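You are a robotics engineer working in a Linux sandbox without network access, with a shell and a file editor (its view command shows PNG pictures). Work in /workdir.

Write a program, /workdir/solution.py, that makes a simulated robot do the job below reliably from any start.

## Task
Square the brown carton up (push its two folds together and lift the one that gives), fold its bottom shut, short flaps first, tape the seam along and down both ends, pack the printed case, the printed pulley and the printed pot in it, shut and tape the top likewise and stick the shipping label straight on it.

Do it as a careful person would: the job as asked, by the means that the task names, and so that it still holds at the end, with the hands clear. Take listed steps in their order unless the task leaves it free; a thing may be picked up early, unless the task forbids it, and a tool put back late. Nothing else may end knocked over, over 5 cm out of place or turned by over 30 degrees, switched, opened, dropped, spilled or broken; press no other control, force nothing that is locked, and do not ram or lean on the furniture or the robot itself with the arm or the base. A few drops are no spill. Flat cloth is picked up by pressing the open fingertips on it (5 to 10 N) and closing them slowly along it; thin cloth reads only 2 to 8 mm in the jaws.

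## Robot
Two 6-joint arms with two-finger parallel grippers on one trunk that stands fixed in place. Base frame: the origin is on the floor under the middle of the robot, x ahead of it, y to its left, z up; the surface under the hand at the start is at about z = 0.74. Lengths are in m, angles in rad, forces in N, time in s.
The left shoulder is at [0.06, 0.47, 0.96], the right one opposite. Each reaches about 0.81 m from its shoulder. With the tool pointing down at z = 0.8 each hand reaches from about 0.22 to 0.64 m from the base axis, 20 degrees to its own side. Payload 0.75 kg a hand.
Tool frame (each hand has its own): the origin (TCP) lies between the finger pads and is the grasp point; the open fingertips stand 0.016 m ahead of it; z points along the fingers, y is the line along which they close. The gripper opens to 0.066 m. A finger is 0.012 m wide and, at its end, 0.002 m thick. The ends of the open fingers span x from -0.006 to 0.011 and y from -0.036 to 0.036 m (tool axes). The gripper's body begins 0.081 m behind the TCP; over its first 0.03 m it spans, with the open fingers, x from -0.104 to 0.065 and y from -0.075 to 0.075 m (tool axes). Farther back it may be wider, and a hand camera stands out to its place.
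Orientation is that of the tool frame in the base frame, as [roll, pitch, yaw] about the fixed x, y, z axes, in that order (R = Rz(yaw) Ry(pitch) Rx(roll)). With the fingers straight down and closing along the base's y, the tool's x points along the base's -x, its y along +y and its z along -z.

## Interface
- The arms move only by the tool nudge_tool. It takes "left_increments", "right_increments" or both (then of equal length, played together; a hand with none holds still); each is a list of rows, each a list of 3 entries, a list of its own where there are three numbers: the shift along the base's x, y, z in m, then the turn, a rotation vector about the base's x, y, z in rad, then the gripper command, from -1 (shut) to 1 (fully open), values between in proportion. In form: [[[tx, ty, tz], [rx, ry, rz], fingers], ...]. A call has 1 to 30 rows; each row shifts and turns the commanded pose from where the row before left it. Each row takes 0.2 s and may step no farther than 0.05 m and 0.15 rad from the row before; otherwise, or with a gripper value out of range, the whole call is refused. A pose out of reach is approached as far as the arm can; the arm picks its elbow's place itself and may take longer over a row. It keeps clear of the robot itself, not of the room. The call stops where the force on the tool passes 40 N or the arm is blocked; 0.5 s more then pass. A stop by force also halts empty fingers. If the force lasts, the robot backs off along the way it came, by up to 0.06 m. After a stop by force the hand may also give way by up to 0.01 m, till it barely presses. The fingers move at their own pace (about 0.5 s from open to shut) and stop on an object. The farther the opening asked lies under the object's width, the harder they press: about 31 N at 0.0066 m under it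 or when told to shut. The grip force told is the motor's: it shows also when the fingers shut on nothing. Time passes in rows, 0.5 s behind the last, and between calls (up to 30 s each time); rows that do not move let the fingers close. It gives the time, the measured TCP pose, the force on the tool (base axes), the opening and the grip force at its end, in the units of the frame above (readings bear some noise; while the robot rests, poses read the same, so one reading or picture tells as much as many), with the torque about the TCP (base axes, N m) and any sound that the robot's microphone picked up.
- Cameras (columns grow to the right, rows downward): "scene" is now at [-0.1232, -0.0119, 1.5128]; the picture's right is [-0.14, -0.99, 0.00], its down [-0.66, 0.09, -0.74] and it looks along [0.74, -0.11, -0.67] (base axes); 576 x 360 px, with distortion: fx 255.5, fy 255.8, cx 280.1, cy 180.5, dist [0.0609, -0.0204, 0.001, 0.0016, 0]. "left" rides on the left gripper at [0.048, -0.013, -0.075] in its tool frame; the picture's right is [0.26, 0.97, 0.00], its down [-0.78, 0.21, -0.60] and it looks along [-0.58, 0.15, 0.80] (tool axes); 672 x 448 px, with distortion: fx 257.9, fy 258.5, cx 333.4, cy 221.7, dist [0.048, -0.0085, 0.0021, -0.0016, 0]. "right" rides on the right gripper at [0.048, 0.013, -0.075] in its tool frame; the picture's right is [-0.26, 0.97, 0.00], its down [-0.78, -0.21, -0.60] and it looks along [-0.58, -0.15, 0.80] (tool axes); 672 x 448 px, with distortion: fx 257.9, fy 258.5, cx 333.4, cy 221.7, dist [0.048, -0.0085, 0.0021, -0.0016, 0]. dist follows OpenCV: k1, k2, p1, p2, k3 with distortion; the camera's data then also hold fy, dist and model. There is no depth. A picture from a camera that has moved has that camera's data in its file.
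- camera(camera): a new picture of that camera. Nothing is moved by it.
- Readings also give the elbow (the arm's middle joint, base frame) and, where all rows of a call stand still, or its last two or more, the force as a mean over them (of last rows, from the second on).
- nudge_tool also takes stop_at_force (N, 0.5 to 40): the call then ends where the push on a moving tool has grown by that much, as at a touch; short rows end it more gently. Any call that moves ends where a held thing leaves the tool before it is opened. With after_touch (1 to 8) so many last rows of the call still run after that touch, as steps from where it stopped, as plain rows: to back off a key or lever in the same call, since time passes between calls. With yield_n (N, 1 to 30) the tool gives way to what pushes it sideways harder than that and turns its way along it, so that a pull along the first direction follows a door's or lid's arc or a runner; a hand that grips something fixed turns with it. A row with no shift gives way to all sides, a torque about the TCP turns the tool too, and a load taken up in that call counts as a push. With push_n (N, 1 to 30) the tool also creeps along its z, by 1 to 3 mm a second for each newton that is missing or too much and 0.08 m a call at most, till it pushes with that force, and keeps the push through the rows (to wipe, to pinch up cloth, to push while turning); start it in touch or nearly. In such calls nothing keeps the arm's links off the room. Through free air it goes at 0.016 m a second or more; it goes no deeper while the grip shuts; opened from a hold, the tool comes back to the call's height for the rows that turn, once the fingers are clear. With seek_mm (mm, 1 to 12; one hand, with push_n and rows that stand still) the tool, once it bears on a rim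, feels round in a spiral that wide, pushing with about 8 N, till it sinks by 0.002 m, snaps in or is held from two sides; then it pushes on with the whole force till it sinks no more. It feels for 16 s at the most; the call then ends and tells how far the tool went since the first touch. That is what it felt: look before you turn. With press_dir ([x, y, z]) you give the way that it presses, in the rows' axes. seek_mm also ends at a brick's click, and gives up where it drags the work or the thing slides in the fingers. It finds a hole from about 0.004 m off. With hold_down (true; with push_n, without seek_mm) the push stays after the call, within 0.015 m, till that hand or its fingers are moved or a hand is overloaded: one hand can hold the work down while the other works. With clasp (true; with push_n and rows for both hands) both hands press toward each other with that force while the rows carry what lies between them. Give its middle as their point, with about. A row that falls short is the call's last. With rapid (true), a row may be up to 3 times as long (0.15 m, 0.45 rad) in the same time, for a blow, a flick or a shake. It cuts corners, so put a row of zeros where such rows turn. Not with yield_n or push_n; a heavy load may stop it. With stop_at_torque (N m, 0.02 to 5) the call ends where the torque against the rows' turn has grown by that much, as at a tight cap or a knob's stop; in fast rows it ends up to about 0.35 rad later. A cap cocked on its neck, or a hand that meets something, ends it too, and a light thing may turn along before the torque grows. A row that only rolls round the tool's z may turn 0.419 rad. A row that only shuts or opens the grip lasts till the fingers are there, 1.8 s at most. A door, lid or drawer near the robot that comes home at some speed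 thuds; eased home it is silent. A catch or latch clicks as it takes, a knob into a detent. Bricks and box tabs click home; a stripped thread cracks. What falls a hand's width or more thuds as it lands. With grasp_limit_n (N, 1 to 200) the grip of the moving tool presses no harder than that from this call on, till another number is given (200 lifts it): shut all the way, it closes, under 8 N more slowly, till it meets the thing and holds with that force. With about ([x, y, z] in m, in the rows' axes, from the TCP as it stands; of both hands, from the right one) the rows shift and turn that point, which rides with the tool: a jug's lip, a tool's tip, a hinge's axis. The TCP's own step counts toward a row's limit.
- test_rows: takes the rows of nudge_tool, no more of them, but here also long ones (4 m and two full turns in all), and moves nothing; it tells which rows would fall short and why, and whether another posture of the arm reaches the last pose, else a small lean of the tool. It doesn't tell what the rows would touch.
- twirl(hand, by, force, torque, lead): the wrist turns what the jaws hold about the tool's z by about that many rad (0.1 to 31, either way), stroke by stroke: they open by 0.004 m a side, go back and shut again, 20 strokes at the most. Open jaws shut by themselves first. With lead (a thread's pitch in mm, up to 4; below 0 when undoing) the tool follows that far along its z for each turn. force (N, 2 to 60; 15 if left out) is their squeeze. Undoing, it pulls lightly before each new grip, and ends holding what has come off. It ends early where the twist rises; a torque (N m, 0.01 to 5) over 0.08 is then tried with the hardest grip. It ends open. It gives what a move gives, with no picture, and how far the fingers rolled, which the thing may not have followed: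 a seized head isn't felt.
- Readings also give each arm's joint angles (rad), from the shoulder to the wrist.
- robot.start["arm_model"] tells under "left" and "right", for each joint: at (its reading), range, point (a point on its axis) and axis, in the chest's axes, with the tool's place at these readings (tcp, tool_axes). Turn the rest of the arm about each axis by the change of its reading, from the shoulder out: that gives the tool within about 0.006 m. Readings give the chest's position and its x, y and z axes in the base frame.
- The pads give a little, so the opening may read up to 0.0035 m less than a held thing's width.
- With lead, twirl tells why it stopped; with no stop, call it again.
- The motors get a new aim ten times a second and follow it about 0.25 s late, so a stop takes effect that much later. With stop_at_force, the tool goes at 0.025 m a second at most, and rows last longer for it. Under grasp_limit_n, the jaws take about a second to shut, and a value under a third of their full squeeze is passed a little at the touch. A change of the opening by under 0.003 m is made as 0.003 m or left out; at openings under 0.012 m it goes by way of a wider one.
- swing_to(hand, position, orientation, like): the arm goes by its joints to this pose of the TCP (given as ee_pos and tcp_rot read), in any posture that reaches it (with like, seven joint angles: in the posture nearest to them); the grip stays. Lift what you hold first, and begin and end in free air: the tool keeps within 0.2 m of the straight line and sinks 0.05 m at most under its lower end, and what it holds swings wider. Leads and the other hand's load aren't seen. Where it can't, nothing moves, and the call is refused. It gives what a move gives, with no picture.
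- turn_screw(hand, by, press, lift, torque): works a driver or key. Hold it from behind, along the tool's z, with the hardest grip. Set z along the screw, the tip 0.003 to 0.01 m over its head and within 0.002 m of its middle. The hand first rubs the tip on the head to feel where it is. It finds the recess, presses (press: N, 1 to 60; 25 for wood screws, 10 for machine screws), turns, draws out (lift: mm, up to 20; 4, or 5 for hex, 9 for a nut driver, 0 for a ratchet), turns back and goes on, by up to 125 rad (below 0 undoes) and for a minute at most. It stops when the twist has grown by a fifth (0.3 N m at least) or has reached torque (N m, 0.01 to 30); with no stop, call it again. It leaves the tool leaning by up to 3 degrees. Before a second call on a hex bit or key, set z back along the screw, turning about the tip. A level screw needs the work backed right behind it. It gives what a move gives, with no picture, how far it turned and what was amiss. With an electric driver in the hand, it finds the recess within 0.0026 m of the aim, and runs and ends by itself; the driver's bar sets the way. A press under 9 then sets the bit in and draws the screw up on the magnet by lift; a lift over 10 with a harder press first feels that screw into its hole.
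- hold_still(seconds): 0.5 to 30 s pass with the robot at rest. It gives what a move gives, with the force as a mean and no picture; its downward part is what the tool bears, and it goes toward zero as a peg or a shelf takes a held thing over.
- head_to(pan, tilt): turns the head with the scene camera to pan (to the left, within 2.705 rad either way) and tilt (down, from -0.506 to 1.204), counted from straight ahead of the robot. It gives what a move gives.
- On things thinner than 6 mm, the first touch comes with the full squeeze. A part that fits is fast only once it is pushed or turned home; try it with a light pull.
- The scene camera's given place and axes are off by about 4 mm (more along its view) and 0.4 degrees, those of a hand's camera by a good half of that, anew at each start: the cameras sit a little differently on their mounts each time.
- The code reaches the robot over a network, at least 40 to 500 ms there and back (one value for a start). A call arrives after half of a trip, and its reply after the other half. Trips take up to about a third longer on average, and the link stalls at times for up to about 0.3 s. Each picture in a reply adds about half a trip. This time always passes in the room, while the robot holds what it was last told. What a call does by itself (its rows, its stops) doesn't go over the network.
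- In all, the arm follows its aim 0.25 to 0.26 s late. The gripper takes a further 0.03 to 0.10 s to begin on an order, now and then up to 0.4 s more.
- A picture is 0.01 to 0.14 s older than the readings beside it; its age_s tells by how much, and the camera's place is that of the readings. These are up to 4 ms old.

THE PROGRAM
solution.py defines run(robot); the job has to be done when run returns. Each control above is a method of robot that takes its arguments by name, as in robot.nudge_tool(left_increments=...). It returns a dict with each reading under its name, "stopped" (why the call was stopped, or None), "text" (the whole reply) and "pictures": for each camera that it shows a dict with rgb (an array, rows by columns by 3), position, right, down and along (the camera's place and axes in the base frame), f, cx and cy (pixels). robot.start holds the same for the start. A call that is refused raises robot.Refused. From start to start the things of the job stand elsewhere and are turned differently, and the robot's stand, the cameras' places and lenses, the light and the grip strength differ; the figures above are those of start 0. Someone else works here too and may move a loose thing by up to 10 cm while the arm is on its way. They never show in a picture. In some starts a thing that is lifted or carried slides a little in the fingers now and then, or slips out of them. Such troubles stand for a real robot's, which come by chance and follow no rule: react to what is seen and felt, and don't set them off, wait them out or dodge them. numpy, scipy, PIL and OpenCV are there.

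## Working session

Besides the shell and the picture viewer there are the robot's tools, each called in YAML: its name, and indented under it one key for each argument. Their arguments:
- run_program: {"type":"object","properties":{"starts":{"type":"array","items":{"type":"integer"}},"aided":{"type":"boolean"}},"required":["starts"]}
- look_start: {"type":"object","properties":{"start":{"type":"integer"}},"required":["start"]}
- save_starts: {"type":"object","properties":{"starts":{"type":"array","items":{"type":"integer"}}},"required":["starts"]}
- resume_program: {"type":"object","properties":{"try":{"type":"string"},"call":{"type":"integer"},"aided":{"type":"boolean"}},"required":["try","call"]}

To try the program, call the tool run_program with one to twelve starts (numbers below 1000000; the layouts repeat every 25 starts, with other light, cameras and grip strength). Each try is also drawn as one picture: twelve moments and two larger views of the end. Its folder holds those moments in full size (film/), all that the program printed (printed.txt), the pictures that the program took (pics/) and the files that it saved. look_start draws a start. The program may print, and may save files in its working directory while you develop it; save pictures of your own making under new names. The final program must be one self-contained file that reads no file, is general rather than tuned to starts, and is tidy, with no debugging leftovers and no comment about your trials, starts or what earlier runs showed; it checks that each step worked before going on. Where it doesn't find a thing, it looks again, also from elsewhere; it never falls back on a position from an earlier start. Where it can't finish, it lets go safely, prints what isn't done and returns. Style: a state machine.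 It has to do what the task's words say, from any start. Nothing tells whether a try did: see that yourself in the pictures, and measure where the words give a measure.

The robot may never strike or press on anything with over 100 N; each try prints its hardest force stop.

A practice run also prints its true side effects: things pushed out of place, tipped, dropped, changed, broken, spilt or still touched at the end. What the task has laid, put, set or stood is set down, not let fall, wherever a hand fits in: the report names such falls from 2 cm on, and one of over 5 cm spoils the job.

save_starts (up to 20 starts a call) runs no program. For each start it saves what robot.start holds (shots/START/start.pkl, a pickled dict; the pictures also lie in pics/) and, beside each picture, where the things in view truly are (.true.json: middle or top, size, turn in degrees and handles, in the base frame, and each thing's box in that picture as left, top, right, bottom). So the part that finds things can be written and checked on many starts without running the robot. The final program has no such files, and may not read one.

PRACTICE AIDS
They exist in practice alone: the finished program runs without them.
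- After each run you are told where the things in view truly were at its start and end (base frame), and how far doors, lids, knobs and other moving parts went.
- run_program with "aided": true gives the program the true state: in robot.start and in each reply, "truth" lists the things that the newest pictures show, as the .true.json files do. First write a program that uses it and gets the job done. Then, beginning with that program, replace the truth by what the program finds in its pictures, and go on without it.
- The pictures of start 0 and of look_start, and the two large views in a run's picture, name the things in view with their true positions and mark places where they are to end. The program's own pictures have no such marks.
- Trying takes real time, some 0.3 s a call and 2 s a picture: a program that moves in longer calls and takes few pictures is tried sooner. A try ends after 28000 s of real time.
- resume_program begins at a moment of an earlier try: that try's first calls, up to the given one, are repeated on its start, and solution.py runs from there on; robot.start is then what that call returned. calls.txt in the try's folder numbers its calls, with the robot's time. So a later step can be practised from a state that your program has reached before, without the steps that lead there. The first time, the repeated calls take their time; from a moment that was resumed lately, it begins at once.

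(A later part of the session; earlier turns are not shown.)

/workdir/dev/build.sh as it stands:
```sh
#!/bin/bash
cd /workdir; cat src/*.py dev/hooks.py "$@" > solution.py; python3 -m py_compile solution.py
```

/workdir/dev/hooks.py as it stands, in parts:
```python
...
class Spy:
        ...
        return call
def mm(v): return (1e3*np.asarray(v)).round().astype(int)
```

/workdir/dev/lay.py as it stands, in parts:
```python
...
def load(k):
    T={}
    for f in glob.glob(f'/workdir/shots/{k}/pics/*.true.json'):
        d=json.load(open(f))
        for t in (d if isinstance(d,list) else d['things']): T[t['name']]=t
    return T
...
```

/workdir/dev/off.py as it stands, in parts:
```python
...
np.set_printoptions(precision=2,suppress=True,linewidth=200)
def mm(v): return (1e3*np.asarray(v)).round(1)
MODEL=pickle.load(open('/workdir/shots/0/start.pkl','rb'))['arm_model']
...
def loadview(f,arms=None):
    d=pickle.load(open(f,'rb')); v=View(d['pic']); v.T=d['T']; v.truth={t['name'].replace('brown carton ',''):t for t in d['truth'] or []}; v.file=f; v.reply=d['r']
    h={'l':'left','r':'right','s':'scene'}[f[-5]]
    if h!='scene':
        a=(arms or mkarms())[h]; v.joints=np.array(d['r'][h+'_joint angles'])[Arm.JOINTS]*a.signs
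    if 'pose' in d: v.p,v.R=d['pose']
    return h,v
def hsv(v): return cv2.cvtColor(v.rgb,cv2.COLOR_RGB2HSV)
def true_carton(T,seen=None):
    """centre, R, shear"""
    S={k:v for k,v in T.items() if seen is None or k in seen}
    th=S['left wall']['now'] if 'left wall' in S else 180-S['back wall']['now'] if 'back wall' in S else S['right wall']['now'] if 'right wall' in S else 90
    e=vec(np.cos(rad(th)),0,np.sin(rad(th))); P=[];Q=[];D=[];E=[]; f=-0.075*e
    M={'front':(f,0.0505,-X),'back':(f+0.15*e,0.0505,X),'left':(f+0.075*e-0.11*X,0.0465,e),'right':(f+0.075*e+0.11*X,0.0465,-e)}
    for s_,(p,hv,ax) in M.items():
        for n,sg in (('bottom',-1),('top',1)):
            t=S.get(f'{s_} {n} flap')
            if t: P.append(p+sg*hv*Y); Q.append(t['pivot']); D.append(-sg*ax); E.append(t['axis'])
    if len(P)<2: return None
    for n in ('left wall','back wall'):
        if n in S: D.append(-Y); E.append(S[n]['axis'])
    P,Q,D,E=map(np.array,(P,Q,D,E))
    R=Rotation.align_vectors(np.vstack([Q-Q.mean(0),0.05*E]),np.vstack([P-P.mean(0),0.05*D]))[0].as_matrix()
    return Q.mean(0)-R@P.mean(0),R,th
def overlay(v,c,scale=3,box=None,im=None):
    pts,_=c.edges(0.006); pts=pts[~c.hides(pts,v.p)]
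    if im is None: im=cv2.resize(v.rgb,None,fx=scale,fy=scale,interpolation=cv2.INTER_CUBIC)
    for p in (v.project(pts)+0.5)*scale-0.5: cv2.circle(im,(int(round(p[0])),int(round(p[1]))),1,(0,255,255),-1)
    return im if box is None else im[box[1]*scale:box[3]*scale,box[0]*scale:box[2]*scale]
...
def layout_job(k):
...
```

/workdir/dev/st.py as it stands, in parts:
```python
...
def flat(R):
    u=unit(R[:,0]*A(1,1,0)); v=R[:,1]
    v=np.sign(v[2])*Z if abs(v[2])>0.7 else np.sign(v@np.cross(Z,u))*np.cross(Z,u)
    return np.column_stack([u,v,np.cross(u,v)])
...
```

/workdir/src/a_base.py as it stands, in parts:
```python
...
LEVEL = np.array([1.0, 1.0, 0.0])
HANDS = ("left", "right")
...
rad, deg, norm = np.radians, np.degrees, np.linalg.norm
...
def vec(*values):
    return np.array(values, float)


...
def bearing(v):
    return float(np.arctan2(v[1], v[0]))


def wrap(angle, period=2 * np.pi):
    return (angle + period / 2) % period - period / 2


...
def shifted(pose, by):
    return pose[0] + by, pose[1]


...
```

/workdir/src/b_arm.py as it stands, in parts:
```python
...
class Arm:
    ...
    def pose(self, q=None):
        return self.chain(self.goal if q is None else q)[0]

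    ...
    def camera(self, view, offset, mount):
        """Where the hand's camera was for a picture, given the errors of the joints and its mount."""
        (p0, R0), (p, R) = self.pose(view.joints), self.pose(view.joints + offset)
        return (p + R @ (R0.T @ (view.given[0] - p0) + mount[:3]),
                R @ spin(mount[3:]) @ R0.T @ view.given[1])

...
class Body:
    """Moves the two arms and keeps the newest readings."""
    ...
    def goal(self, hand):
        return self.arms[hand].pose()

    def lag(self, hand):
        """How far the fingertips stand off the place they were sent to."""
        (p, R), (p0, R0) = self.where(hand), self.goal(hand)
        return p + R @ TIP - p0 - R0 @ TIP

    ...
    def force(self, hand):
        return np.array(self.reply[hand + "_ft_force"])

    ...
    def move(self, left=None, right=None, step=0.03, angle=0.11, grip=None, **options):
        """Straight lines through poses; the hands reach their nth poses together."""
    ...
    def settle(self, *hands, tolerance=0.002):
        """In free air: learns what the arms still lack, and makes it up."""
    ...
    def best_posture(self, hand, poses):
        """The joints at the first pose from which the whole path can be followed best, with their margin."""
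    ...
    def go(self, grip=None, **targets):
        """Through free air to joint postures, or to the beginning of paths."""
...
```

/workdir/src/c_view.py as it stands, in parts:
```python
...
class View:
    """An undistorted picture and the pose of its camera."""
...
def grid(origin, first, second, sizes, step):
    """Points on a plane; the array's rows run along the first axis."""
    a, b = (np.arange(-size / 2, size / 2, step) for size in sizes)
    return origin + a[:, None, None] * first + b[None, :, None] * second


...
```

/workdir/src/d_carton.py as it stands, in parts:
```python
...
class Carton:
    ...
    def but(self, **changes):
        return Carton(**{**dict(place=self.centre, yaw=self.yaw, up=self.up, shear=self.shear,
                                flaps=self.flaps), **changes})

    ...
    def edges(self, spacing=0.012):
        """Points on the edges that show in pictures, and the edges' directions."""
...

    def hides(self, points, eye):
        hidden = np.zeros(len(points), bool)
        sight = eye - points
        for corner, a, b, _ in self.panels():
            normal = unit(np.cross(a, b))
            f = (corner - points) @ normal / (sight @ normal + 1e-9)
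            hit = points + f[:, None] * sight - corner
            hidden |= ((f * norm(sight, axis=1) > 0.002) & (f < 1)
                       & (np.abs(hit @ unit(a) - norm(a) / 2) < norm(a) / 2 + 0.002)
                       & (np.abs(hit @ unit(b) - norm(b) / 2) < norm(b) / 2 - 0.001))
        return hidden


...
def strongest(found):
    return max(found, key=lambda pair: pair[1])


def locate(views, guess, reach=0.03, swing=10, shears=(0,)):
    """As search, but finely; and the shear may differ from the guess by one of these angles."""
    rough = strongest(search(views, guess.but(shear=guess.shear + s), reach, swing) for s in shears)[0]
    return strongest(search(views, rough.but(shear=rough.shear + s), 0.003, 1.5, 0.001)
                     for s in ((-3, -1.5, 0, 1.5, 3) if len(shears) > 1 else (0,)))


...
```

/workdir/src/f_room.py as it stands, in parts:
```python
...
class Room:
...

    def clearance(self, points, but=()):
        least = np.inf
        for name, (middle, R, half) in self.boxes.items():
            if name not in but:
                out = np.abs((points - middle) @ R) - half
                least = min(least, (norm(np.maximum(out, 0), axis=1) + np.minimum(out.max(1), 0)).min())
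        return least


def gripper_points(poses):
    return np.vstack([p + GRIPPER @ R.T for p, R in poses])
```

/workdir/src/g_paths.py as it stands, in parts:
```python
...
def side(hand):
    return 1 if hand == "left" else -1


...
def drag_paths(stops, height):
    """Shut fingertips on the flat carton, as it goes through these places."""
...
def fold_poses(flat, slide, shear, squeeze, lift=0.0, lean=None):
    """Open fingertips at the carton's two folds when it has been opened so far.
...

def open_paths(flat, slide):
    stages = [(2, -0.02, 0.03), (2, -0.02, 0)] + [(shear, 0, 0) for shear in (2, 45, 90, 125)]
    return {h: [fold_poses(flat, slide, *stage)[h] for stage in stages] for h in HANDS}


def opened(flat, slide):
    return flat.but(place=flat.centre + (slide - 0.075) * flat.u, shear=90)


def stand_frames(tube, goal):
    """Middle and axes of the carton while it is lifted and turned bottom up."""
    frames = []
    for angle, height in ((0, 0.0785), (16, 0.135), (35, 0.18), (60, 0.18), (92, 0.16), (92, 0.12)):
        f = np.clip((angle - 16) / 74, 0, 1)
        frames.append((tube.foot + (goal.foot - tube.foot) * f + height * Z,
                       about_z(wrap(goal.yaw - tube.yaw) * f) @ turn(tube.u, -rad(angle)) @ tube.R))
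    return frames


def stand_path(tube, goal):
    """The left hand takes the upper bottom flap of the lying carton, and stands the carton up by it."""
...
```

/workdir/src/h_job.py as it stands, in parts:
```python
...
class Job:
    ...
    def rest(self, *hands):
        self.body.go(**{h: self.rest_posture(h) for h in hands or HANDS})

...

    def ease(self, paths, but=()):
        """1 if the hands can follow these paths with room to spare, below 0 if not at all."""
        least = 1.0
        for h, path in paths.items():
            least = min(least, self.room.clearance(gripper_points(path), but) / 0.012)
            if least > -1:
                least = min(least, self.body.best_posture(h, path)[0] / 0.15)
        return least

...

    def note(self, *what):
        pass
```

```bash
cd /workdir; python3 - <<'E'
s=open('/workdir/src/f_room.py').read()
a=s.index('    def clearance'); b=s.index('def gripper_points')
s=s[:a]+'''    def clearance(self, points, shifts=np.zeros(3), but=()):
        """Least distance of the points from the boxes (up to 5 cm), for each shift of the points."""
        least = np.full(shifts.shape[:-1], 0.05)
        for name, (middle, R, half) in self.boxes.items():
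            low = points[points[:, 2] < half[2] + 0.05]
            if name not in but and len(low):
                out = np.abs((low - middle) @ R + (shifts @ R)[..., None, :]) - half
                least = np.minimum(least, np.maximum(np.maximum(out[..., 0], out[..., 1]), out[..., 2]).min(-1))
        return least


'''+s[b:]
open('/workdir/src/f_room.py','w').write(s)
s=open('/workdir/src/h_job.py').read()
a=s.index('    def ease(self'); b=s.index('    def note(self')
s=s[:a]+'''    def reach(self, moves):
        """1 if the arms can follow these (hand, path) pairs with ease, below 0 if not at all."""
        least = 1.0
        for hand, path in moves:
            if least > 0:
                least = min(least, self.body.best_posture(hand, path)[0] / 0.15)
        return least

    def choose_place(self, plans, cost, check=None):
        """The best place for a piece of work: (score, carton, option), or None.

        plans holds (carton, option, plan); plan(carton, option) gives the shapes that the carton
        will take and the (hand, path) pairs. Each is tried all over the table.
        """
        shifts = grid(vec(0.45, -0.045, 0), X, Y, (0.24, 0.33), 0.01).reshape(-1, 3)
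        found = []
        for carton, option, plan in plans:
            shapes, moves = plan(carton, option)
            points = np.vstack([c.edges(0.04)[0] for c in shapes] + [gripper_points(path) for _, path in moves])
            away = np.vstack([shifts - carton.foot * LEVEL, np.zeros(3)])
            room = np.minimum(self.room.clearance(points, away) / 0.015,
                              (min(c.centre[0] for c in shapes) + away[:, 0] - self.room.front) / 0.05 - 1)
            for shift, ease in zip(away, np.minimum(room, 1)):
                if ease > -0.5:
                    place = carton.centre + shift
                    found.append((ease, cost(place, carton.yaw, option), place, carton, option, plan))
        best = None
        for ease, price, place, carton, option, plan in sorted(found, key=lambda f: f[1] - f[0])[:1500]:
            if best and ease - price <= best[0]:
                break
            carton = carton.but(place=place)
            ease = min(ease, self.reach(plan(carton, option)[1]))
            if check and (not best or ease - price > best[0]):
                ease = min(ease, check(carton))
            if ease > -0.5 and (not best or ease - price > best[0]):
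                best = ease - price, carton, option
        return best

    def plan_opening(self):
        """Where to open the carton, and how far to slide it meanwhile."""
        now = self.carton

        def cost(place, yaw, slide):
            way = norm(place - now.centre) + 0.15 * abs(wrap(yaw - now.yaw))
            return 3 * way + 0.1 * (way > 0) + abs(slide - 0.06)

        yaws = [now.yaw] + list(rad(np.arange(-125, -80, 6)))
        return self.choose_place([(now.but(yaw=yaw), slide, opening) for yaw in yaws for slide in (0.03, 0.06, 0.09)],
                                 cost, lambda flat: self.drag_way(flat)[1])

    def drag_way(self, goal):
        """The places that the flat carton passes on its way to a goal, and the ease of that way."""
        now = self.carton
        if norm(goal.centre - now.centre) < 1e-6 and goal.yaw == now.yaw:
            return [], 1
        ways = []
        for aside in (np.zeros(3), -0.03 * X, 0.04 * Y - 0.02 * X, 0.04 * Y, -0.03 * Y):
            stops = [now.but(place=now.centre + (goal.centre - now.centre) * f + aside * min(1, 4 * f, 4 - 4 * f),
                             yaw=now.yaw + wrap(goal.yaw - now.yaw) * f) for f in np.linspace(0, 1, 9)]
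            ease = min(1, self.room.clearance(np.vstack([c.outline() for c in stops[1:]])) / 0.01 + 0.7)
            ways.append((stops, min(ease, self.reach(drag_paths(stops, 0.012).items())) if ease > 0 else ease))
            if ways[-1][1] >= 1:
                break
        return strongest(ways)

'''+s[b:]
open('/workdir/src/h_job.py','w').write(s)
s=open('/workdir/src/g_paths.py').read()
a=s.index('def open_paths'); b=s.index('def stand_frames')
s=s[:a]+'''def opened(flat, slide, shear=90):
    """The carton at a stage of its opening."""
    along = slide * np.interp(shear, (30, 90), (0, 1)) + 0.075 * (np.cos(rad(shear)) - 1)
    return flat.but(place=flat.centre + along * flat.u, shear=shear)


def opening(flat, slide):
    """The shapes that the carton takes, and the paths of the hands, until it can be stood up."""
    stages = [(2, -0.02, 0.03), (2, -0.02, 0)] + [(shear, 0, 0) for shear in (2, 45, 90, 125)]
    poses = [fold_poses(flat, slide, *stage) for stage in stages]
    tube = opened(flat, slide)
    return ([opened(flat, slide, shear) for shear in (2, 30, 60, 90, 125)],
            [(h, [pose[h] for pose in poses]) for h in HANDS] + [("left", stand_path(tube, tube)[:4])])


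'''+s[b:]
open('/workdir/src/g_paths.py','w').write(s)
s=open('/workdir/src/d_carton.py').read()
s=s.replace('''    def hides(self''','''    def outline(self):
        """Points round the carton where it meets the table."""
        half = (self.LENGTH / 2 + self.WIDTH / 2 * abs(np.cos(rad(self.shear))) + self.BOARD,
                self.WIDTH / 2 + self.BOARD if self.up else self.LONG_HINGE + self.FLAP)
        line, ends = np.linspace(-1, 1, 9), np.repeat([-1, 1], 9)
        ring = np.vstack([np.column_stack([np.tile(line, 2), ends]), np.column_stack([ends, np.tile(line, 2)])])
        return self.foot + ring * half @ np.array([self.u, self.n])

    def hides(self''')
open('/workdir/src/d_carton.py','w').write(s)
E
cat > /tmp/t8.py <<'E'
exec(open('/workdir/dev/off.py').read())
for k in map(int,sys.argv[1:] or range(25)):
    j=layout_job(k); t=time.time(); r=j.plan_opening()
    if not r: print(k,'none',time.time()-t); continue
    e,f,s=r; print(k,round(time.time()-t,1),round(e,2),j.carton.centre[:2],round(deg(j.carton.yaw)),'->',mm(f.centre-j.carton.centre)[:2].round(),round(deg(f.yaw)),s)
E
OMP_NUM_THREADS=1 timeout 500 python3 -u /tmp/t8.py
```

```text
0 20.4 0.29 [ 0.44 -0.13] -85 -> [-45.   6.] -95 0.06
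1 2.6 1.0 [ 0.45 -0.09] -88 -> [0. 0.] -88 0.06
2 2.3 0.92 [ 0.47 -0.05] -107 -> [0. 0.] -107 0.03
3 2.3 0.85 [ 0.45 -0.07] -108 -> [0. 0.] -108 0.09
4 7.1 0.65 [ 0.41 -0.14] -106 -> [0. 0.] -106 0.09
5 17.5 -0.32 [0.35 0.  ] -113 -> [73. 48.] -107 0.06
6 30.9 -0.36 [ 0.45 -0.01] 6 -> [ 63. -40.] 6 0.09
7 24.7 0.0 [ 0.46 -0.16] -97 -> [-85. -49.] -101 0.06
8 5.4 0.59 [ 0.45 -0.1 ] -89 -> [-19.   4.] -89 0.09
9 2.1 1.0 [ 0.4  -0.18] -89 -> [0. 0.] -89 0.06
10 20.9 -0.03 [ 0.48 -0.12] -98 -> [-10.  19.] -98 0.06
11 8.2 0.52 [ 0.38 -0.12] -83 -> [-9. 41.] -113 0.06
12 14.4 0.38 [ 0.44 -0.16] -115 -> [-28. -39.] -101 0.03
13 22.4 0.48 [ 0.44 -0.12] -91 -> [-17.  -4.] -91 0.06
14 2.2 0.98 [ 0.48 -0.06] -101 -> [0. 0.] -101 0.06
15 23.5 -0.28 [ 0.5 -0.1] -89 -> [-8.  0.] -95 0.06
16 5.3 0.74 [ 0.35 -0.15] -107 -> [0. 0.] -107 0.06
17 2.8 0.77 [ 0.49 -0.05] -90 -> [-27. -13.] -95 0.06
18 2.5 0.81 [ 0.46 -0.04] -98 -> [-22.  -0.] -101 0.06
19 2.4 0.87 [0.41 0.03] -94 -> [-4. 10.] -94 0.06
20 2.3 1.0 [ 0.41 -0.08] -108 -> [0. 0.] -108 0.06
21 2.2 0.84 [ 0.43 -0.1 ] -93 -> [-10.  -9.] -95 0.06
22 21.8 0.14 [ 0.44 -0.1 ] -113 -> [0. 0.] -113 0.03
23 3.7 0.72 [ 0.44 -0.07] -84 -> [0. 0.] -107 0.06
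24 11.7 0.5 [ 0.48 -0.17] -107 -> [-18.  -6.] -95 0.03
```

```bash
cd /workdir; python3 - <<'E'
s=open('dev/hooks.py').read()
a=s.index('def mm(v)')
s=s[:a]
off=open('dev/off.py').read()
s+=off[off.index('def true_carton'):off.index('def overlay')]
s+='''def mm(v): return (1e3*np.asarray(v)).round().astype(int)
START=int(os.getcwd().split('start')[-1].split('_')[0]) if 'start' in os.getcwd() else -1
def fmt(x):
    if isinstance(x,(float,np.floating)): return f'{x:.3g}'
    if isinstance(x,np.ndarray): return str(mm(x))
    if isinstance(x,Carton): return f'C{mm(x.centre)[:2]}y{deg(x.yaw):.0f}s{x.shear:.0f}'
    return str(x)
def truth_line(j):
    r=j.body.robot; t=true_carton(r.T,r.seen)
    if not t: return ''
    c,R,th=t; o=f' T:{mm(c)} y{deg(bearing(R[:,0])):.0f} s{th:.0f} u_z{R[2,0]:.2f} v_z{R[2,1]:.2f}'
    for n in ('bottom','top'):
        a=[r.T[k]['now'] if k in r.seen else None for k in [f'{s} {n} flap' for s in('left','right','front','back')]]
        if any(x and abs(x)>4 for x in a): o+=' '+n[0].upper()+'/'.join('?' if x is None else f'{x:.0f}' for x in a)
    return o
def note(j,*what):
    b=j.body; print(f'#{b.robot.n}',*map(fmt,what),truth_line(j) if what[-1] is not None else '')
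Job.note=note
def feel(j,tag,hs=HANDS):
    b=j.body; j.note(tag,*[f'{h[0]}:lag{mm(b.lag(h))} F{b.force(h).round().astype(int)}' for h in hs])
_picture=Body.picture
def picture(b,camera):
    v=_picture(b,camera); f=f'{b.robot.n:03d}_{camera[0]}.pkl'; d=pickle.load(open(f,'rb')); d['pose']=v.p,v.R; d['gains']=b.gains.get(camera,1.0); pickle.dump(d,open(f,'wb')); return v
Body.picture=picture
def checkpoint(j,state):
    r=j.body.robot; j.body.robot=None; pickle.dump((state,r.n,r.T,dump(j)),open(f'ck_{r.n}.pkl','wb')); j.body.robot=r; print(f'== #{r.n} t={r.last["time_s"]:.0f} {state}')
def dump(o):
    if type(o).__name__ in ('Job','Body','Arm','Room','Carton','View'): return ('obj',type(o).__name__,dump(o.__dict__))
    if isinstance(o,dict): return {k:dump(v) for k,v in o.items() if k not in('truth','arm_model')}
    if isinstance(o,(list,tuple)): return type(o)(dump(v) for v in o)
    return o
def undump(o):
    if isinstance(o,tuple) and len(o)==3 and isinstance(o[0],str) and o[0]=='obj':
        x=object.__new__(globals()[o[1]]); x.__dict__.update(undump(o[2])); return x
    if isinstance(o,dict): return {k:undump(v) for k,v in o.items()}
    if isinstance(o,(list,tuple)): return type(o)(undump(v) for v in o)
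    return o
def begin(robot,resume=None):
    spy=Spy(robot); j=Job(spy); state='survey'
    if resume:
        state,spy.n,T,d=pickle.load(open(f'/workdir/runs/{resume[0]}/ck_{resume[1]}.pkl','rb')); spy.T={**T,**spy.T}
        old=undump(d); old.body.robot=spy; j.body.__dict__.update(old.body.__dict__); old.body=j.body; j.__dict__.update(old.__dict__)
    return j,state
def steps(j,state,until=None):
    while state and state!=until:
        state=getattr(j,state)(); checkpoint(j,state)
    return state
'''
open('dev/hooks.py','w').write(s)
s=open('dev/off.py').read()
s=s.replace("v=View(d['pic']); v.T","v=View(d['pic'],d.get('gains',1.0)); v.T")
open('dev/off.py','w').write(s)
s=open('/workdir/src/h_job.py').read()
s=s.replace('''    def note(self''','''    def see_carton(self, guess=None, reach=0.03, swing=10, shears=(0,)):
        carton, strength = locate([self.body.picture("scene")], guess or self.carton, reach, swing, shears)
        self.note("see", carton, strength)
        self.carton = carton
        return carton

    def place_flat(self):
        body = self.body
        _, goal, self.slide = self.plan_opening()
        stops = self.drag_way(goal)[0]
        self.note("goal", goal, self.slide)
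        if not stops:
            return "open_up"
        above, on = drag_paths(stops, 0.04), drag_paths(stops, 0.003)
        body.go(grip=dict(left=-1, right=-1), **{h: [shifted(above[h][0], 0.06 * Z)] + on[h] for h in HANDS})
        body.move(**{h: above[h][0] for h in HANDS})
        body.settle(*HANDS)
        body.move(**{h: on[h][0] for h in HANDS}, step=0.012)
        body.move(**on, step=0.012)
        body.move(**{h: [above[h][-1], shifted(above[h][-1], 0.1 * Z + 0.08 * side(h) * Y)] for h in HANDS})
        self.see_carton(goal)
        return "open_up"

    def note(self''')
open('/workdir/src/h_job.py','w').write(s)
E
cat > /tmp/x.py <<'E'
def run(robot):
    global RIGHT_LEAN
    j,st=begin(robot); b=j.body; steps(j,st,'open_up')
    T=b.robot.T; print('gun',mm(j.gun[0]-T['red tape gun']['centre']),deg(j.gun[1])-T['red tape gun']['yaw'],'label',mm(j.label[0]-T['shipping label']['centre']),deg(j.label[1])-90-T['shipping label']['yaw'],[mm(j.parts[n][0]-T['printed '+n]['centre'])[:2] for n in j.parts],[deg(a.offset).round(1) for a in b.arms.values()])
    RIGHT_LEAN,top={1:(5,125),9:(20,115),20:(5,105),11:(20,125),17:(35,125),8:(10,120)}[START]
    flat,slide=j.carton,j.slide
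    def P(*stages): return {h:[fold_poses(flat,slide,*s)[h] for s in stages] for h in HANDS}
    paths=dict(opening(flat,slide)[1][:2])
    b.go(grip=dict(left=1,right=1),**{h:[shifted(paths[h][0],0.07*Z)]+paths[h] for h in HANDS})
    b.move(**P((2,-0.02,0.03))); b.settle(*HANDS)
    b.move(**P((2,-0.02,-0.006)),step=0.012); feel(j,'down')
    b.move(**P((2,0.02,-0.006)),step=0.01); feel(j,'in')
    for sh in (12,25,45):
        p=P((sh,0.022,0)); p['left']=P((sh,0.022,-0.005))['left']; b.move(**p,step=0.008); b.picture('scene'); feel(j,sh)
    for shs in ((60,75,90),(100,top)):
        p=P(*[(sh,0.012,0) for sh in shs]); p['left']=P(*[(sh,0.012,-0.003) for sh in shs])['left']; b.move(**p,step=0.012); b.picture('scene'); feel(j,shs)
    p=P((110,0,0),(95,-0.008,0),(75,-0.02,0)); p['left']=P((top,0,0),(top,-0.01,0.002),(top,-0.025,0.01))['left']; b.move(**p,step=0.012); b.picture('scene'); feel(j,'back')
    b.move(**{h:shifted(b.goal(h),0.12*Z-0.05*side(h)*flat.u) for h in HANDS}); j.rest()
    j.see_carton(opened(flat,slide,80),0.04,12,(-20,-10,0,10)); checkpoint(j,'stand_up')
E
dev/build.sh /tmp/x.py
```

```text
(no output)
```

run_program:
  starts: [1,9,20,11,17]
  aided: true

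```text
start 1: the program crashed; ended at 68 s after 35 calls; force stops 1, the hardest at 40 N; side effects: carton is still touched; carton back is still touched; carton left is still touched; picture: runs/060_start1/film.png
truly, at the start (base frame, m): brown carton middle [0.452, -0.015, 0.742], turned -88.0 degrees; printed case middle [0.542, 0.395, 0.763], turned -153.0 degrees; brown carton inside top [0.407, -0.016, 0.818], turned -88.0 degrees; printed pulley middle [0.576, 0.306, 0.764], turned -159.0 degrees; printed pot middle [0.609, 0.218, 0.769], turned -159.0 degrees; shipping label middle [0.654, -0.294, 0.815], turned -97.0 degrees; brown carton back bottom flap middle [0.368, -0.168, 0.751], turned to 0.0 degrees (shut 90.0, open 0.0); brown carton back wall middle [0.457, -0.165, 0.751], turned to 178.0 degrees (shut 90.0, open 0.0); brown carton front bottom flap middle [0.363, -0.018, 0.742], turned to 0.0 degrees (shut 90.0, open 0.0); brown carton left bottom flap middle [0.366, 0.017, 0.748], turned to 0.0 degrees (shut 90.0, open 0.0); brown carton left wall middle [0.451, 0.02, 0.748], turned to 2.0 degrees (shut 90.0, open 0.0); parts board middle [0.576, 0.306, 0.744], turned -159.0 degrees; brown carton back top flap middle [0.546, -0.162, 0.751], turned to 0.0 degrees (shut 90.0, open 0.0); brown carton left top flap middle [0.535, 0.023, 0.748], turned to 0.0 degrees (shut 90.0, open 0.0); brown carton front top flap middle [0.541, -0.012, 0.742], turned to 0.0 degrees (shut 90.0, open 0.0)
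truly, at the end (base frame, m): brown carton middle [0.454, -0.018, 0.742], turned -88.0 degrees; printed case middle [0.542, 0.395, 0.763], turned -153.0 degrees; brown carton inside top [0.409, -0.02, 0.819], turned -88.0 degrees; printed pulley middle [0.576, 0.306, 0.764], turned -159.0 degrees; printed pot middle [0.609, 0.218, 0.769], turned -159.0 degrees; shipping label middle [0.654, -0.294, 0.815], turned -97.0 degrees; brown carton right wall middle [0.461, -0.203, 0.744], turned to 2.0 degrees (shut 90.0, open 0.0); brown carton left wall middle [0.452, 0.017, 0.749], turned to 2.0 degrees (shut 90.0, open 0.0); brown carton left top flap middle [0.537, 0.02, 0.749], turned to 0.0 degrees (shut 90.0, open 0.0); brown carton right top flap middle [0.546, -0.2, 0.744], turned to -0.0 degrees (shut 90.0, open 0.0); brown carton back wall middle [0.46, -0.168, 0.751], turned to 178.0 degrees (shut 90.0, open 0.0); brown carton right bottom flap middle [0.376, -0.206, 0.744], turned to 0.0 degrees (shut 90.0, open 0.0); brown carton left bottom flap middle [0.368, 0.014, 0.749], turned to 0.0 degrees (shut 90.0, open 0.0); brown carton front top flap middle [0.543, -0.014, 0.742], turned to 0.1 degrees (shut 90.0, open 0.0); brown carton back top flap middle [0.548, -0.164, 0.751], turned to 0.0 degrees (shut 90.0, open 0.0); brown carton back bottom flap middle [0.371, -0.171, 0.751], turned to 0.0 degrees (shut 90.0, open 0.0)
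truly, parts that move: brown carton back bottom flap turns from 90 (shut) to 0 (open) degrees: 0 at the start, 0 to 0 on the way, 0 at the end; brown carton back wall turns from 90 (shut) to 0 (open) degrees: 178 at the start, 178 to 178 on the way, 178 at the end; brown carton front bottom flap turns from 90 (shut) to 0 (open) degrees: 0 at the start, 0 to 0.1 on the way, 0.1 at the end; brown carton left bottom flap turns from 90 (shut) to 0 (open) degrees: 0 at the start, 0 to 0 on the way, 0 at the end; brown carton left wall turns from 90 (shut) to 0 (open) degrees: 2 at the start, 2 to 2 on the way, 2 at the end; brown carton back top flap turns from 90 (shut) to 0 (open) degrees: 0 at the start, 0 to 0 on the way, 0 at the end; brown carton left top flap turns from 90 (shut) to 0 (open) degrees: 0 at the start, 0 to 0 on the way, 0 at the end; brown carton front top flap turns from 90 (shut) to 0 (open) degrees: 0 at the start, 0 to 0.1 on the way, 0.1 at the end
#29 survey [542, 386] 0.524 0.322 [-6 -4  0] 
== #29 t=43 place_flat
#29 goal C[451 -90]y-88s2 0.06 
== #29 t=43 open_up
gun [-1  4  0] 2.4501042351041287 label [0 2 0] 1.0 [array([-1,  2]), array([-7,  0]), array([1, 2])] [array([ 0.6, -0. ,  0.1, -1.3,  1.6, -2.4]), array([ 0.9, -0. , -0.2, -2.6,  1. ,  2.5])]
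#34 down l:lag[2 2 6] F[-11  10  14] r:lag[ 4  1 10] F[-4 -3 19]  T:[454 -89 747] y-88 s2 u_z-0.00 v_z-0.01
Traceback (most recent call last):
  File "solution.py", line 1150, in run
    b.move(**P((2,0.02,-0.006)),step=0.01); feel(j,'in')
    ~~~~~~^^^^^^^^^^^^^^^^^^^^^^^^^^^^^^^^
  File "solution.py", line 280, in move
    self.play(paths, grip, **options)
    ~~~~~~~~~^^^^^^^^^^^^^^^^^^^^^^^^
  File "solution.py", line 261, in play
    raise Failed("an arm was stopped: %s" % (self.reply["stopped"] or "out of reach"))
<run_path>.Failed: an arm was stopped: stopped in row 5 (right hand): the force on the tool passed its limit at 40 N (the readings are from after the stop); the commanded pose is now the measured one

start 9: the program crashed; ended at 75 s after 36 calls; force stops 1, the hardest at 46 N; side effects: none; picture: runs/060_start9/film.png
truly, at the start (base frame, m): brown carton middle [0.394, -0.103, 0.742], turned -89.0 degrees; printed case middle [0.413, 0.246, 0.763], turned -13.0 degrees; brown carton inside top [0.35, -0.104, 0.818], turned -89.0 degrees; printed pulley middle [0.444, 0.335, 0.764], turned -19.0 degrees; printed pot middle [0.474, 0.425, 0.769], turned -19.0 degrees; shipping label middle [0.663, -0.28, 0.815], turned -104.0 degrees; brown carton left bottom flap middle [0.309, -0.069, 0.748], turned to 0.0 degrees (shut 90.0, open 0.0); brown carton left wall middle [0.394, -0.068, 0.748], turned to 2.0 degrees (shut 90.0, open 0.0); brown carton front bottom flap middle [0.305, -0.104, 0.742], turned to 0.0 degrees (shut 90.0, open 0.0); parts board middle [0.444, 0.335, 0.744], turned -19.0 degrees; brown carton left top flap middle [0.479, -0.067, 0.748], turned to 0.0 degrees (shut 90.0, open 0.0); brown carton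 back bottom flap middle [0.307, -0.254, 0.751], turned to 0.0 degrees (shut 90.0, open 0.0); brown carton front top flap middle [0.483, -0.102, 0.742], turned to 0.0 degrees (shut 90.0, open 0.0); brown carton back wall middle [0.396, -0.253, 0.751], turned to 178.0 degrees (shut 90.0, open 0.0); brown carton back top flap middle [0.485, -0.252, 0.751], turned to 0.0 degrees (shut 90.0, open 0.0)
truly, at the end (base frame, m): brown carton middle [0.394, -0.103, 0.742], turned -89.0 degrees; printed case middle [0.413, 0.246, 0.763], turned -13.0 degrees; brown carton inside top [0.35, -0.104, 0.818], turned -89.0 degrees; printed pulley middle [0.444, 0.335, 0.764], turned -19.0 degrees; printed pot middle [0.474, 0.425, 0.769], turned -19.0 degrees; shipping label middle [0.663, -0.28, 0.815], turned -104.0 degrees; brown carton left wall middle [0.394, -0.068, 0.748], turned to 2.0 degrees (shut 90.0, open 0.0); brown carton right wall middle [0.396, -0.289, 0.744], turned to 2.0 degrees (shut 90.0, open 0.0); brown carton left top flap middle [0.479, -0.067, 0.748], turned to 0.0 degrees (shut 90.0, open 0.0); brown carton right top flap middle [0.481, -0.288, 0.744], turned to -0.0 degrees (shut 90.0, open 0.0); red tape gun middle [0.492, -0.461, 0.769], turned -2.0 degrees; brown carton left bottom flap middle [0.309, -0.069, 0.748], turned to 0.0 degrees (shut 90.0, open 0.0); brown carton back wall middle [0.396, -0.253, 0.751], turned to 178.0 degrees (shut 90.0, open 0.0); brown carton right bottom flap middle [0.311, -0.289, 0.744], turned to -0.0 degrees (shut 90.0, open 0.0); brown carton front top flap middle [0.483, -0.102, 0.742], turned to 0.0 degrees (shut 90.0, open 0.0); brown carton back top flap middle [0.485, -0.252, 0.751], turned to 0.0 degrees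 (shut 90.0, open 0.0)
truly, parts that move: brown carton left bottom flap turns from 90 (shut) to 0 (open) degrees: 0 at the start, 0 to 0 on the way, 0 at the end; brown carton left wall turns from 90 (shut) to 0 (open) degrees: 2 at the start, 2 to 2 on the way, 2 at the end; brown carton front bottom flap turns from 90 (shut) to 0 (open) degrees: 0 at the start, 0 to 0 on the way, 0 at the end; brown carton left top flap turns from 90 (shut) to 0 (open) degrees: 0 at the start, 0 to 0 on the way, 0 at the end; brown carton back bottom flap turns from 90 (shut) to 0 (open) degrees: 0 at the start, 0 to 0 on the way, 0 at the end; brown carton front top flap turns from 90 (shut) to 0 (open) degrees: 0 at the start, 0 to 0 on the way, 0 at the end; brown carton back wall turns from 90 (shut) to 0 (open) degrees: 178 at the start, 178 to 178 on the way, 178 at the end; brown carton back top flap turns from 90 (shut) to 0 (open) degrees: 0 at the start, 0 to 0 on the way, 0 at the end
#29 survey [609, 605] 0.509 0.309 [4 2 0] 
== #29 t=47 place_flat
#29 goal C[ 399 -176]y-89s2 0.06 
== #29 t=47 open_up
gun [7 9 0] 3.2094299276499307 label [0 3 0] 0.0 [array([ 2, -1]), array([-3, -4]), array([ 3, -2])] [array([0.3, 0.1, 0. , 0.3, 1.3, 0.7]), array([ 0.7, -0.1,  0. , -1.2, -0.7,  2.5])]
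#35 down l:lag[ 2 -2  7] F[-7  7  5] r:lag[ 5 -1  9] F[-16  -7  33]  T:[ 395 -178  747] y-89 s2 u_z0.01 v_z0.00
Traceback (most recent call last):
  File "solution.py", line 1150, in run
    b.move(**P((2,0.02,-0.006)),step=0.01); feel(j,'in')
    ~~~~~~^^^^^^^^^^^^^^^^^^^^^^^^^^^^^^^^
  File "solution.py", line 280, in move
    self.play(paths, grip, **options)
    ~~~~~~~~~^^^^^^^^^^^^^^^^^^^^^^^^
  File "solution.py", line 261, in play
    raise Failed("an arm was stopped: %s" % (self.reply["stopped"] or "out of reach"))
<run_path>.Failed: an arm was stopped: stopped in row 3 (right hand): the force on the tool passed its limit at 46 N (the readings are from after the stop); the commanded pose is now the measured one

start 20: the program crashed; ended at 69 s after 36 calls; force stops 1, the hardest at 40 N; side effects: none; picture: runs/060_start20/film.png
truly, at the start (base frame, m): brown carton middle [0.434, -0.011, 0.742], turned -108.0 degrees; printed case middle [0.376, 0.247, 0.763], turned -36.0 degrees; brown carton inside top [0.392, 0.003, 0.818], turned -108.0 degrees; printed pulley middle [0.439, 0.317, 0.764], turned -42.0 degrees; printed pot middle [0.502, 0.388, 0.769], turned -42.0 degrees; shipping label middle [0.613, -0.273, 0.815], turned -68.0 degrees; red tape gun middle [0.444, -0.451, 0.769], turned 0.0 degrees; parts board middle [0.439, 0.317, 0.744], turned -42.0 degrees; brown carton left bottom flap middle [0.364, 0.049, 0.748], turned to 0.0 degrees (shut 90.0, open 0.0); brown carton front bottom flap middle [0.35, 0.016, 0.742], turned to 0.0 degrees (shut 90.0, open 0.0); brown carton left wall middle [0.445, 0.022, 0.748], turned to 2.0 degrees (shut 90.0, open 0.0); brown carton left top flap middle [0.526, -0.004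, 0.748], turned to 0.0 degrees (shut 90.0, open 0.0); brown carton front top flap middle [0.519, -0.038, 0.742], turned to 0.0 degrees (shut 90.0, open 0.0); brown carton back bottom flap middle [0.304, -0.126, 0.751], turned to 0.0 degrees (shut 90.0, open 0.0)
truly, at the end (base frame, m): brown carton middle [0.434, -0.012, 0.742], turned -108.0 degrees; printed case middle [0.376, 0.247, 0.763], turned -36.0 degrees; brown carton inside top [0.391, 0.002, 0.818], turned -108.0 degrees; printed pulley middle [0.439, 0.317, 0.764], turned -42.0 degrees; printed pot middle [0.502, 0.388, 0.769], turned -42.0 degrees; shipping label middle [0.613, -0.273, 0.815], turned -68.0 degrees; brown carton right wall middle [0.377, -0.188, 0.744], turned to 2.0 degrees (shut 90.0, open 0.0); brown carton left wall middle [0.445, 0.021, 0.748], turned to 2.0 degrees (shut 90.0, open 0.0); brown carton left top flap middle [0.525, -0.005, 0.748], turned to 0.0 degrees (shut 90.0, open 0.0); brown carton back wall middle [0.388, -0.155, 0.751], turned to 178.0 degrees (shut 90.0, open 0.0); brown carton left bottom flap middle [0.364, 0.048, 0.748], turned to 0.0 degrees (shut 90.0, open 0.0); brown carton right bottom flap middle [0.296, -0.162, 0.744], turned to -0.0 degrees (shut 90.0, open 0.0); brown carton back top flap middle [0.472, -0.182, 0.751], turned to 0.0 degrees (shut 90.0, open 0.0); brown carton front top flap middle [0.518, -0.039, 0.742], turned to 0.0 degrees (shut 90.0, open 0.0); brown carton back bottom flap middle [0.303, -0.127, 0.751], turned to 0.0 degrees (shut 90.0, open 0.0); brown carton front bottom flap middle [0.349, 0.015, 0.742], turned to 0.0 degrees (shut 90.0, open 0.0)
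truly, parts that move: brown carton left bottom flap turns from 90 (shut) to 0 (open) degrees: 0 at the start, 0 to 0 on the way, 0 at the end; brown carton front bottom flap turns from 90 (shut) to 0 (open) degrees: 0 at the start, 0 to 0 on the way, 0 at the end; brown carton left wall turns from 90 (shut) to 0 (open) degrees: 2 at the start, 2 to 2 on the way, 2 at the end; brown carton left top flap turns from 90 (shut) to 0 (open) degrees: 0 at the start, 0 to 0 on the way, 0 at the end; brown carton front top flap turns from 90 (shut) to 0 (open) degrees: 0 at the start, 0 to 0 on the way, 0 at the end; brown carton back bottom flap turns from 90 (shut) to 0 (open) degrees: 0 at the start, 0 to 0 on the way, 0 at the end; brown carton back top flap turns from 90 (shut) to 0 (open) degrees: 0 at the start, 0 to 0 on the way, 0 at the end; brown carton back wall turns from 90 (shut) to 0 (open) degrees: 178 at the start, 178 to 178 on the way, 178 at the end
#29 survey [1225, 765] 0.457 0.344 [10 -4  0] 
== #29 t=44 place_flat
#29 goal C[418 -87]y-108s2 0.06 
== #29 t=44 open_up
gun [ 7 -4  0] 2.214142886759747 label [ 8 -7  0] 0.0 [array([ 8, -2]), array([ 3, -5]), array([12, -1])] [array([ 0.1,  0. , -0.1, -1.8, -2.9,  5. ]), array([-0.4,  0.1, -0.1, -0.6, -0.2, -0.1])]
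#35 down l:lag[3 0 8] F[-10   7   4] r:lag[3 1 7] F[-3 -4 22]  T:[411 -82 747] y-108 s2 u_z-0.00 v_z-0.01
Traceback (most recent call last):
  File "solution.py", line 1150, in run
    b.move(**P((2,0.02,-0.006)),step=0.01); feel(j,'in')
    ~~~~~~^^^^^^^^^^^^^^^^^^^^^^^^^^^^^^^^
  File "solution.py", line 280, in move
    self.play(paths, grip, **options)
    ~~~~~~~~~^^^^^^^^^^^^^^^^^^^^^^^^
  File "solution.py", line 261, in play
    raise Failed("an arm was stopped: %s" % (self.reply["stopped"] or "out of reach"))
<run_path>.Failed: an arm was stopped: stopped in row 4 (right hand): the force on the tool passed its limit at 40 N (the readings are from after the stop); the commanded pose is now the measured one

start 11: the program crashed; ended at 88 s after 41 calls; force stops 1, the hardest at 40 N; side effects: none; picture: runs/060_start11/film.png
truly, at the start (base frame, m): brown carton middle [0.369, -0.047, 0.742], turned -83.0 degrees; printed case middle [0.399, 0.246, 0.763], turned -71.0 degrees; brown carton inside top [0.325, -0.052, 0.818], turned -83.0 degrees; printed pulley middle [0.491, 0.268, 0.764], turned -77.0 degrees; printed pot middle [0.583, 0.29, 0.769], turned -77.0 degrees; shipping label middle [0.557, -0.312, 0.815], turned -107.0 degrees; brown carton left wall middle [0.365, -0.012, 0.748], turned to 2.0 degrees (shut 90.0, open 0.0); brown carton front bottom flap middle [0.281, -0.058, 0.742], turned to 0.0 degrees (shut 90.0, open 0.0); brown carton left bottom flap middle [0.281, -0.023, 0.748], turned to 0.0 degrees (shut 90.0, open 0.0); brown carton back wall middle [0.389, -0.195, 0.751], turned to 178.0 degrees (shut 90.0, open 0.0); brown carton back bottom flap middle [0.301, -0.207, 0.751], turned to 0.0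 degrees (shut 90.0, open 0.0); brown carton left top flap middle [0.449, -0.001, 0.748], turned to 0.0 degrees (shut 90.0, open 0.0); brown carton front top flap middle [0.458, -0.035, 0.742], turned to 0.0 degrees (shut 90.0, open 0.0); brown carton back top flap middle [0.477, -0.184, 0.751], turned to 0.0 degrees (shut 90.0, open 0.0); parts board middle [0.491, 0.268, 0.744], turned -77.0 degrees; label feeder middle [0.582, -0.319, 0.777], turned -107.0 degrees
truly, at the end (base frame, m): printed case middle [0.399, 0.246, 0.763], turned -71.0 degrees; brown carton inside top [0.352, -0.038, 0.818], turned -99.0 degrees; printed pulley middle [0.491, 0.268, 0.764], turned -77.0 degrees; printed pot middle [0.583, 0.29, 0.769], turned -77.0 degrees; shipping label middle [0.557, -0.312, 0.815], turned -107.0 degrees; brown carton left wall middle [0.401, -0.011, 0.748], turned to 2.0 degrees (shut 90.0, open 0.0); brown carton right wall middle [0.366, -0.228, 0.744], turned to 2.0 degrees (shut 90.0, open 0.0); brown carton left top flap middle [0.485, -0.025, 0.748], turned to 0.0 degrees (shut 90.0, open 0.0); brown carton left bottom flap middle [0.317, 0.003, 0.748], turned to 0.0 degrees (shut 90.0, open 0.0); brown carton right top flap middle [0.449, -0.242, 0.744], turned to 0.0 degrees (shut 90.0, open 0.0); brown carton back wall middle [0.371, -0.194, 0.751], turned to 178.0 degrees (shut 90.0, open 0.0); brown carton front top flap middle [0.483, -0.06, 0.742], turned to 0.1 degrees (shut 90.0, open 0.0); brown carton back bottom flap middle [0.284, -0.179, 0.751], turned to 0.0 degrees (shut 90.0, open 0.0); brown carton front bottom flap middle [0.308, -0.031, 0.742], turned to 0.1 degrees (shut 90.0, open 0.0); brown carton back top flap middle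 [0.459, -0.208, 0.751], turned to 0.0 degrees (shut 90.0, open 0.0); parts board middle [0.491, 0.268, 0.744], turned -77.0 degrees
truly, parts that move: brown carton left wall turns from 90 (shut) to 0 (open) degrees: 2 at the start, 2 to 2 on the way, 2 at the end; brown carton front bottom flap turns from 90 (shut) to 0 (open) degrees: 0 at the start, 0 to 0.1 on the way, 0.1 at the end; brown carton left bottom flap turns from 90 (shut) to 0 (open) degrees: 0 at the start, 0 to 0 on the way, 0 at the end; brown carton back wall turns from 90 (shut) to 0 (open) degrees: 178 at the start, 178 to 178 on the way, 178 at the end; brown carton back bottom flap turns from 90 (shut) to 0 (open) degrees: 0 at the start, 0 to 0 on the way, 0 at the end; brown carton left top flap turns from 90 (shut) to 0 (open) degrees: 0 at the start, 0 to 0 on the way, 0 at the end; brown carton front top flap turns from 90 (shut) to 0 (open) degrees: 0 at the start, 0 to 0.1 on the way, 0.1 at the end; brown carton back top flap turns from 90 (shut) to 0 (open) degrees: 0 at the start, 0 to 0 on the way, 0 at the end
#29 survey [669, 959] 0.452 0.308 [ 7 -3  0] 
== #29 t=50 place_flat
#29 goal C[ 380 -120]y-101s2 0.06 
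#38 see C[ 388 -120]y-100s2 0.513  T:[ 383 -119  747] y-99 s2 u_z-0.00 v_z-0.01
== #38 t=80 open_up
gun [5 1 0] 1.7177581858402773 label [10 -1  0] -1.0 [array([10,  4]), array([4, 0]), array([14,  4])] [array([-0.1,  0. , -0.1,  0.8, -0.9,  4.1]), array([ 0.2, -0.1,  0. , -0.5, -1.1, -0.7])]
Traceback (most recent call last):
  File "solution.py", line 1149, in run
    b.move(**P((2,-0.02,-0.006)),step=0.012); feel(j,'down')
    ~~~~~~^^^^^^^^^^^^^^^^^^^^^^^^^^^^^^^^^^
  File "solution.py", line 280, in move
    self.play(paths, grip, **options)
    ~~~~~~~~~^^^^^^^^^^^^^^^^^^^^^^^^
  File "solution.py", line 261, in play
    raise Failed("an arm was stopped: %s" % (self.reply["stopped"] or "out of reach"))
<run_path>.Failed: an arm was stopped: stopped in row 3 (right hand): the force on the tool passed its limit at 40 N (the readings are from after the stop); the commanded pose is now the measured one

start 17: the program crashed; ended at 90 s after 44 calls; force stops 1, the hardest at 40 N; side effects: none; picture: runs/060_start17/film.png
truly, at the start (base frame, m): brown carton middle [0.487, 0.028, 0.742], turned -90.0 degrees; printed case middle [0.452, 0.44, 0.763], turned -142.0 degrees; brown carton inside top [0.442, 0.028, 0.818], turned -90.0 degrees; printed pulley middle [0.503, 0.36, 0.764], turned -148.0 degrees; printed pot middle [0.554, 0.28, 0.769], turned -148.0 degrees; shipping label middle [0.658, -0.211, 0.815], turned -103.0 degrees; brown carton back bottom flap middle [0.398, -0.122, 0.751], turned to 0.0 degrees (shut 90.0, open 0.0); brown carton front bottom flap middle [0.398, 0.028, 0.742], turned to 0.0 degrees (shut 90.0, open 0.0); brown carton left bottom flap middle [0.402, 0.063, 0.748], turned to 0.0 degrees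 (shut 90.0, open 0.0); brown carton back wall middle [0.487, -0.122, 0.751], turned to 178.0 degrees (shut 90.0, open 0.0); brown carton left wall middle [0.487, 0.063, 0.748], turned to 2.0 degrees (shut 90.0, open 0.0); brown carton back top flap middle [0.576, -0.122, 0.751], turned to 0.0 degrees (shut 90.0, open 0.0); brown carton front top flap middle [0.576, 0.028, 0.742], turned to 0.0 degrees (shut 90.0, open 0.0); brown carton left top flap middle [0.572, 0.063, 0.748], turned to 0.0 degrees (shut 90.0, open 0.0); parts board middle [0.503, 0.36, 0.744], turned -148.0 degrees; label feeder middle [0.683, -0.217, 0.777], turned -103.0 degrees
truly, at the end (base frame, m): brown carton middle [0.469, 0.027, 0.742], turned -90.0 degrees; printed case middle [0.452, 0.44, 0.763], turned -142.0 degrees; brown carton inside top [0.424, 0.027, 0.818], turned -90.0 degrees; printed pulley middle [0.503, 0.36, 0.764], turned -148.0 degrees; printed pot middle [0.554, 0.28, 0.769], turned -148.0 degrees; shipping label middle [0.658, -0.211, 0.815], turned -103.0 degrees; brown carton left wall middle [0.469, 0.062, 0.748], turned to 2.0 degrees (shut 90.0, open 0.0); brown carton right wall middle [0.468, -0.159, 0.744], turned to 2.0 degrees (shut 90.0, open 0.0); brown carton left top flap middle [0.554, 0.061, 0.748], turned to 0.0 degrees (shut 90.0, open 0.0); brown carton left bottom flap middle [0.384, 0.062, 0.748], turned to 0.0 degrees (shut 90.0, open 0.0); brown carton right top flap middle [0.553, -0.159, 0.744], turned to -0.0 degrees (shut 90.0, open 0.0); brown carton back wall middle [0.468, -0.123, 0.751], turned to 178.0 degrees (shut 90.0, open 0.0); red tape gun middle [0.558, -0.387, 0.769], turned 6.0 degrees; brown carton front top flap middle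 [0.558, 0.026, 0.742], turned to 0.1 degrees (shut 90.0, open 0.0); brown carton right bottom flap middle [0.383, -0.158, 0.744], turned to -0.0 degrees (shut 90.0, open 0.0); brown carton front bottom flap middle [0.38, 0.027, 0.742], turned to 0.1 degrees (shut 90.0, open 0.0)
truly, parts that move: brown carton back bottom flap turns from 90 (shut) to 0 (open) degrees: 0 at the start, 0 to 0 on the way, 0 at the end; brown carton front bottom flap turns from 90 (shut) to 0 (open) degrees: 0 at the start, 0 to 0.1 on the way, 0.1 at the end; brown carton left bottom flap turns from 90 (shut) to 0 (open) degrees: 0 at the start, 0 to 0 on the way, 0 at the end; brown carton back wall turns from 90 (shut) to 0 (open) degrees: 178 at the start, 178 to 178 on the way, 178 at the end; brown carton left wall turns from 90 (shut) to 0 (open) degrees: 2 at the start, 2 to 2 on the way, 2 at the end; brown carton back top flap turns from 90 (shut) to 0 (open) degrees: 0 at the start, 0 to 0 on the way, 0 at the end; brown carton front top flap turns from 90 (shut) to 0 (open) degrees: 0 at the start, 0 to 0.1 on the way, 0.1 at the end; brown carton left top flap turns from 90 (shut) to 0 (open) degrees: 0 at the start, 0 to 0 on the way, 0 at the end
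#29 survey [518, 346] 0.458 0.335 [11 -5  0] 
== #29 t=49 place_flat
#29 goal C[470 -50]y-90s2 0.06 
#37 see C[478 -49]y-88s2 0.511  T:[468 -48 747] y-90 s2 u_z-0.01 v_z0.01
== #37 t=77 open_up
gun [23  7  0] 4.7398687013971745 label [17  6  0] 3.0 [array([-4,  2]), array([-7,  0]), array([2, 6])] [array([-0.3,  0. , -0. ,  0.9, -1.3,  0.7]), array([-0.4,  0. ,  0.1,  1. , -0.8,  0.7])]
#43 down l:lag[1 2 6] F[-8  6 11] r:lag[ 3 -2 11] F[-18  -8  21]  T:[468 -49 746] y-90 s2 u_z-0.01 v_z0.01
Traceback (most recent call last):
  File "solution.py", line 1150, in run
    b.move(**P((2,0.02,-0.006)),step=0.01); feel(j,'in')
    ~~~~~~^^^^^^^^^^^^^^^^^^^^^^^^^^^^^^^^
  File "solution.py", line 280, in move
    self.play(paths, grip, **options)
    ~~~~~~~~~^^^^^^^^^^^^^^^^^^^^^^^^
  File "solution.py", line 261, in play
    raise Failed("an arm was stopped: %s" % (self.reply["stopped"] or "out of reach"))
<run_path>.Failed: an arm was stopped: stopped in row 4 (right hand): the force on the tool passed its limit at 40 N (the readings are from after the stop); the commanded pose is now the measured one
```

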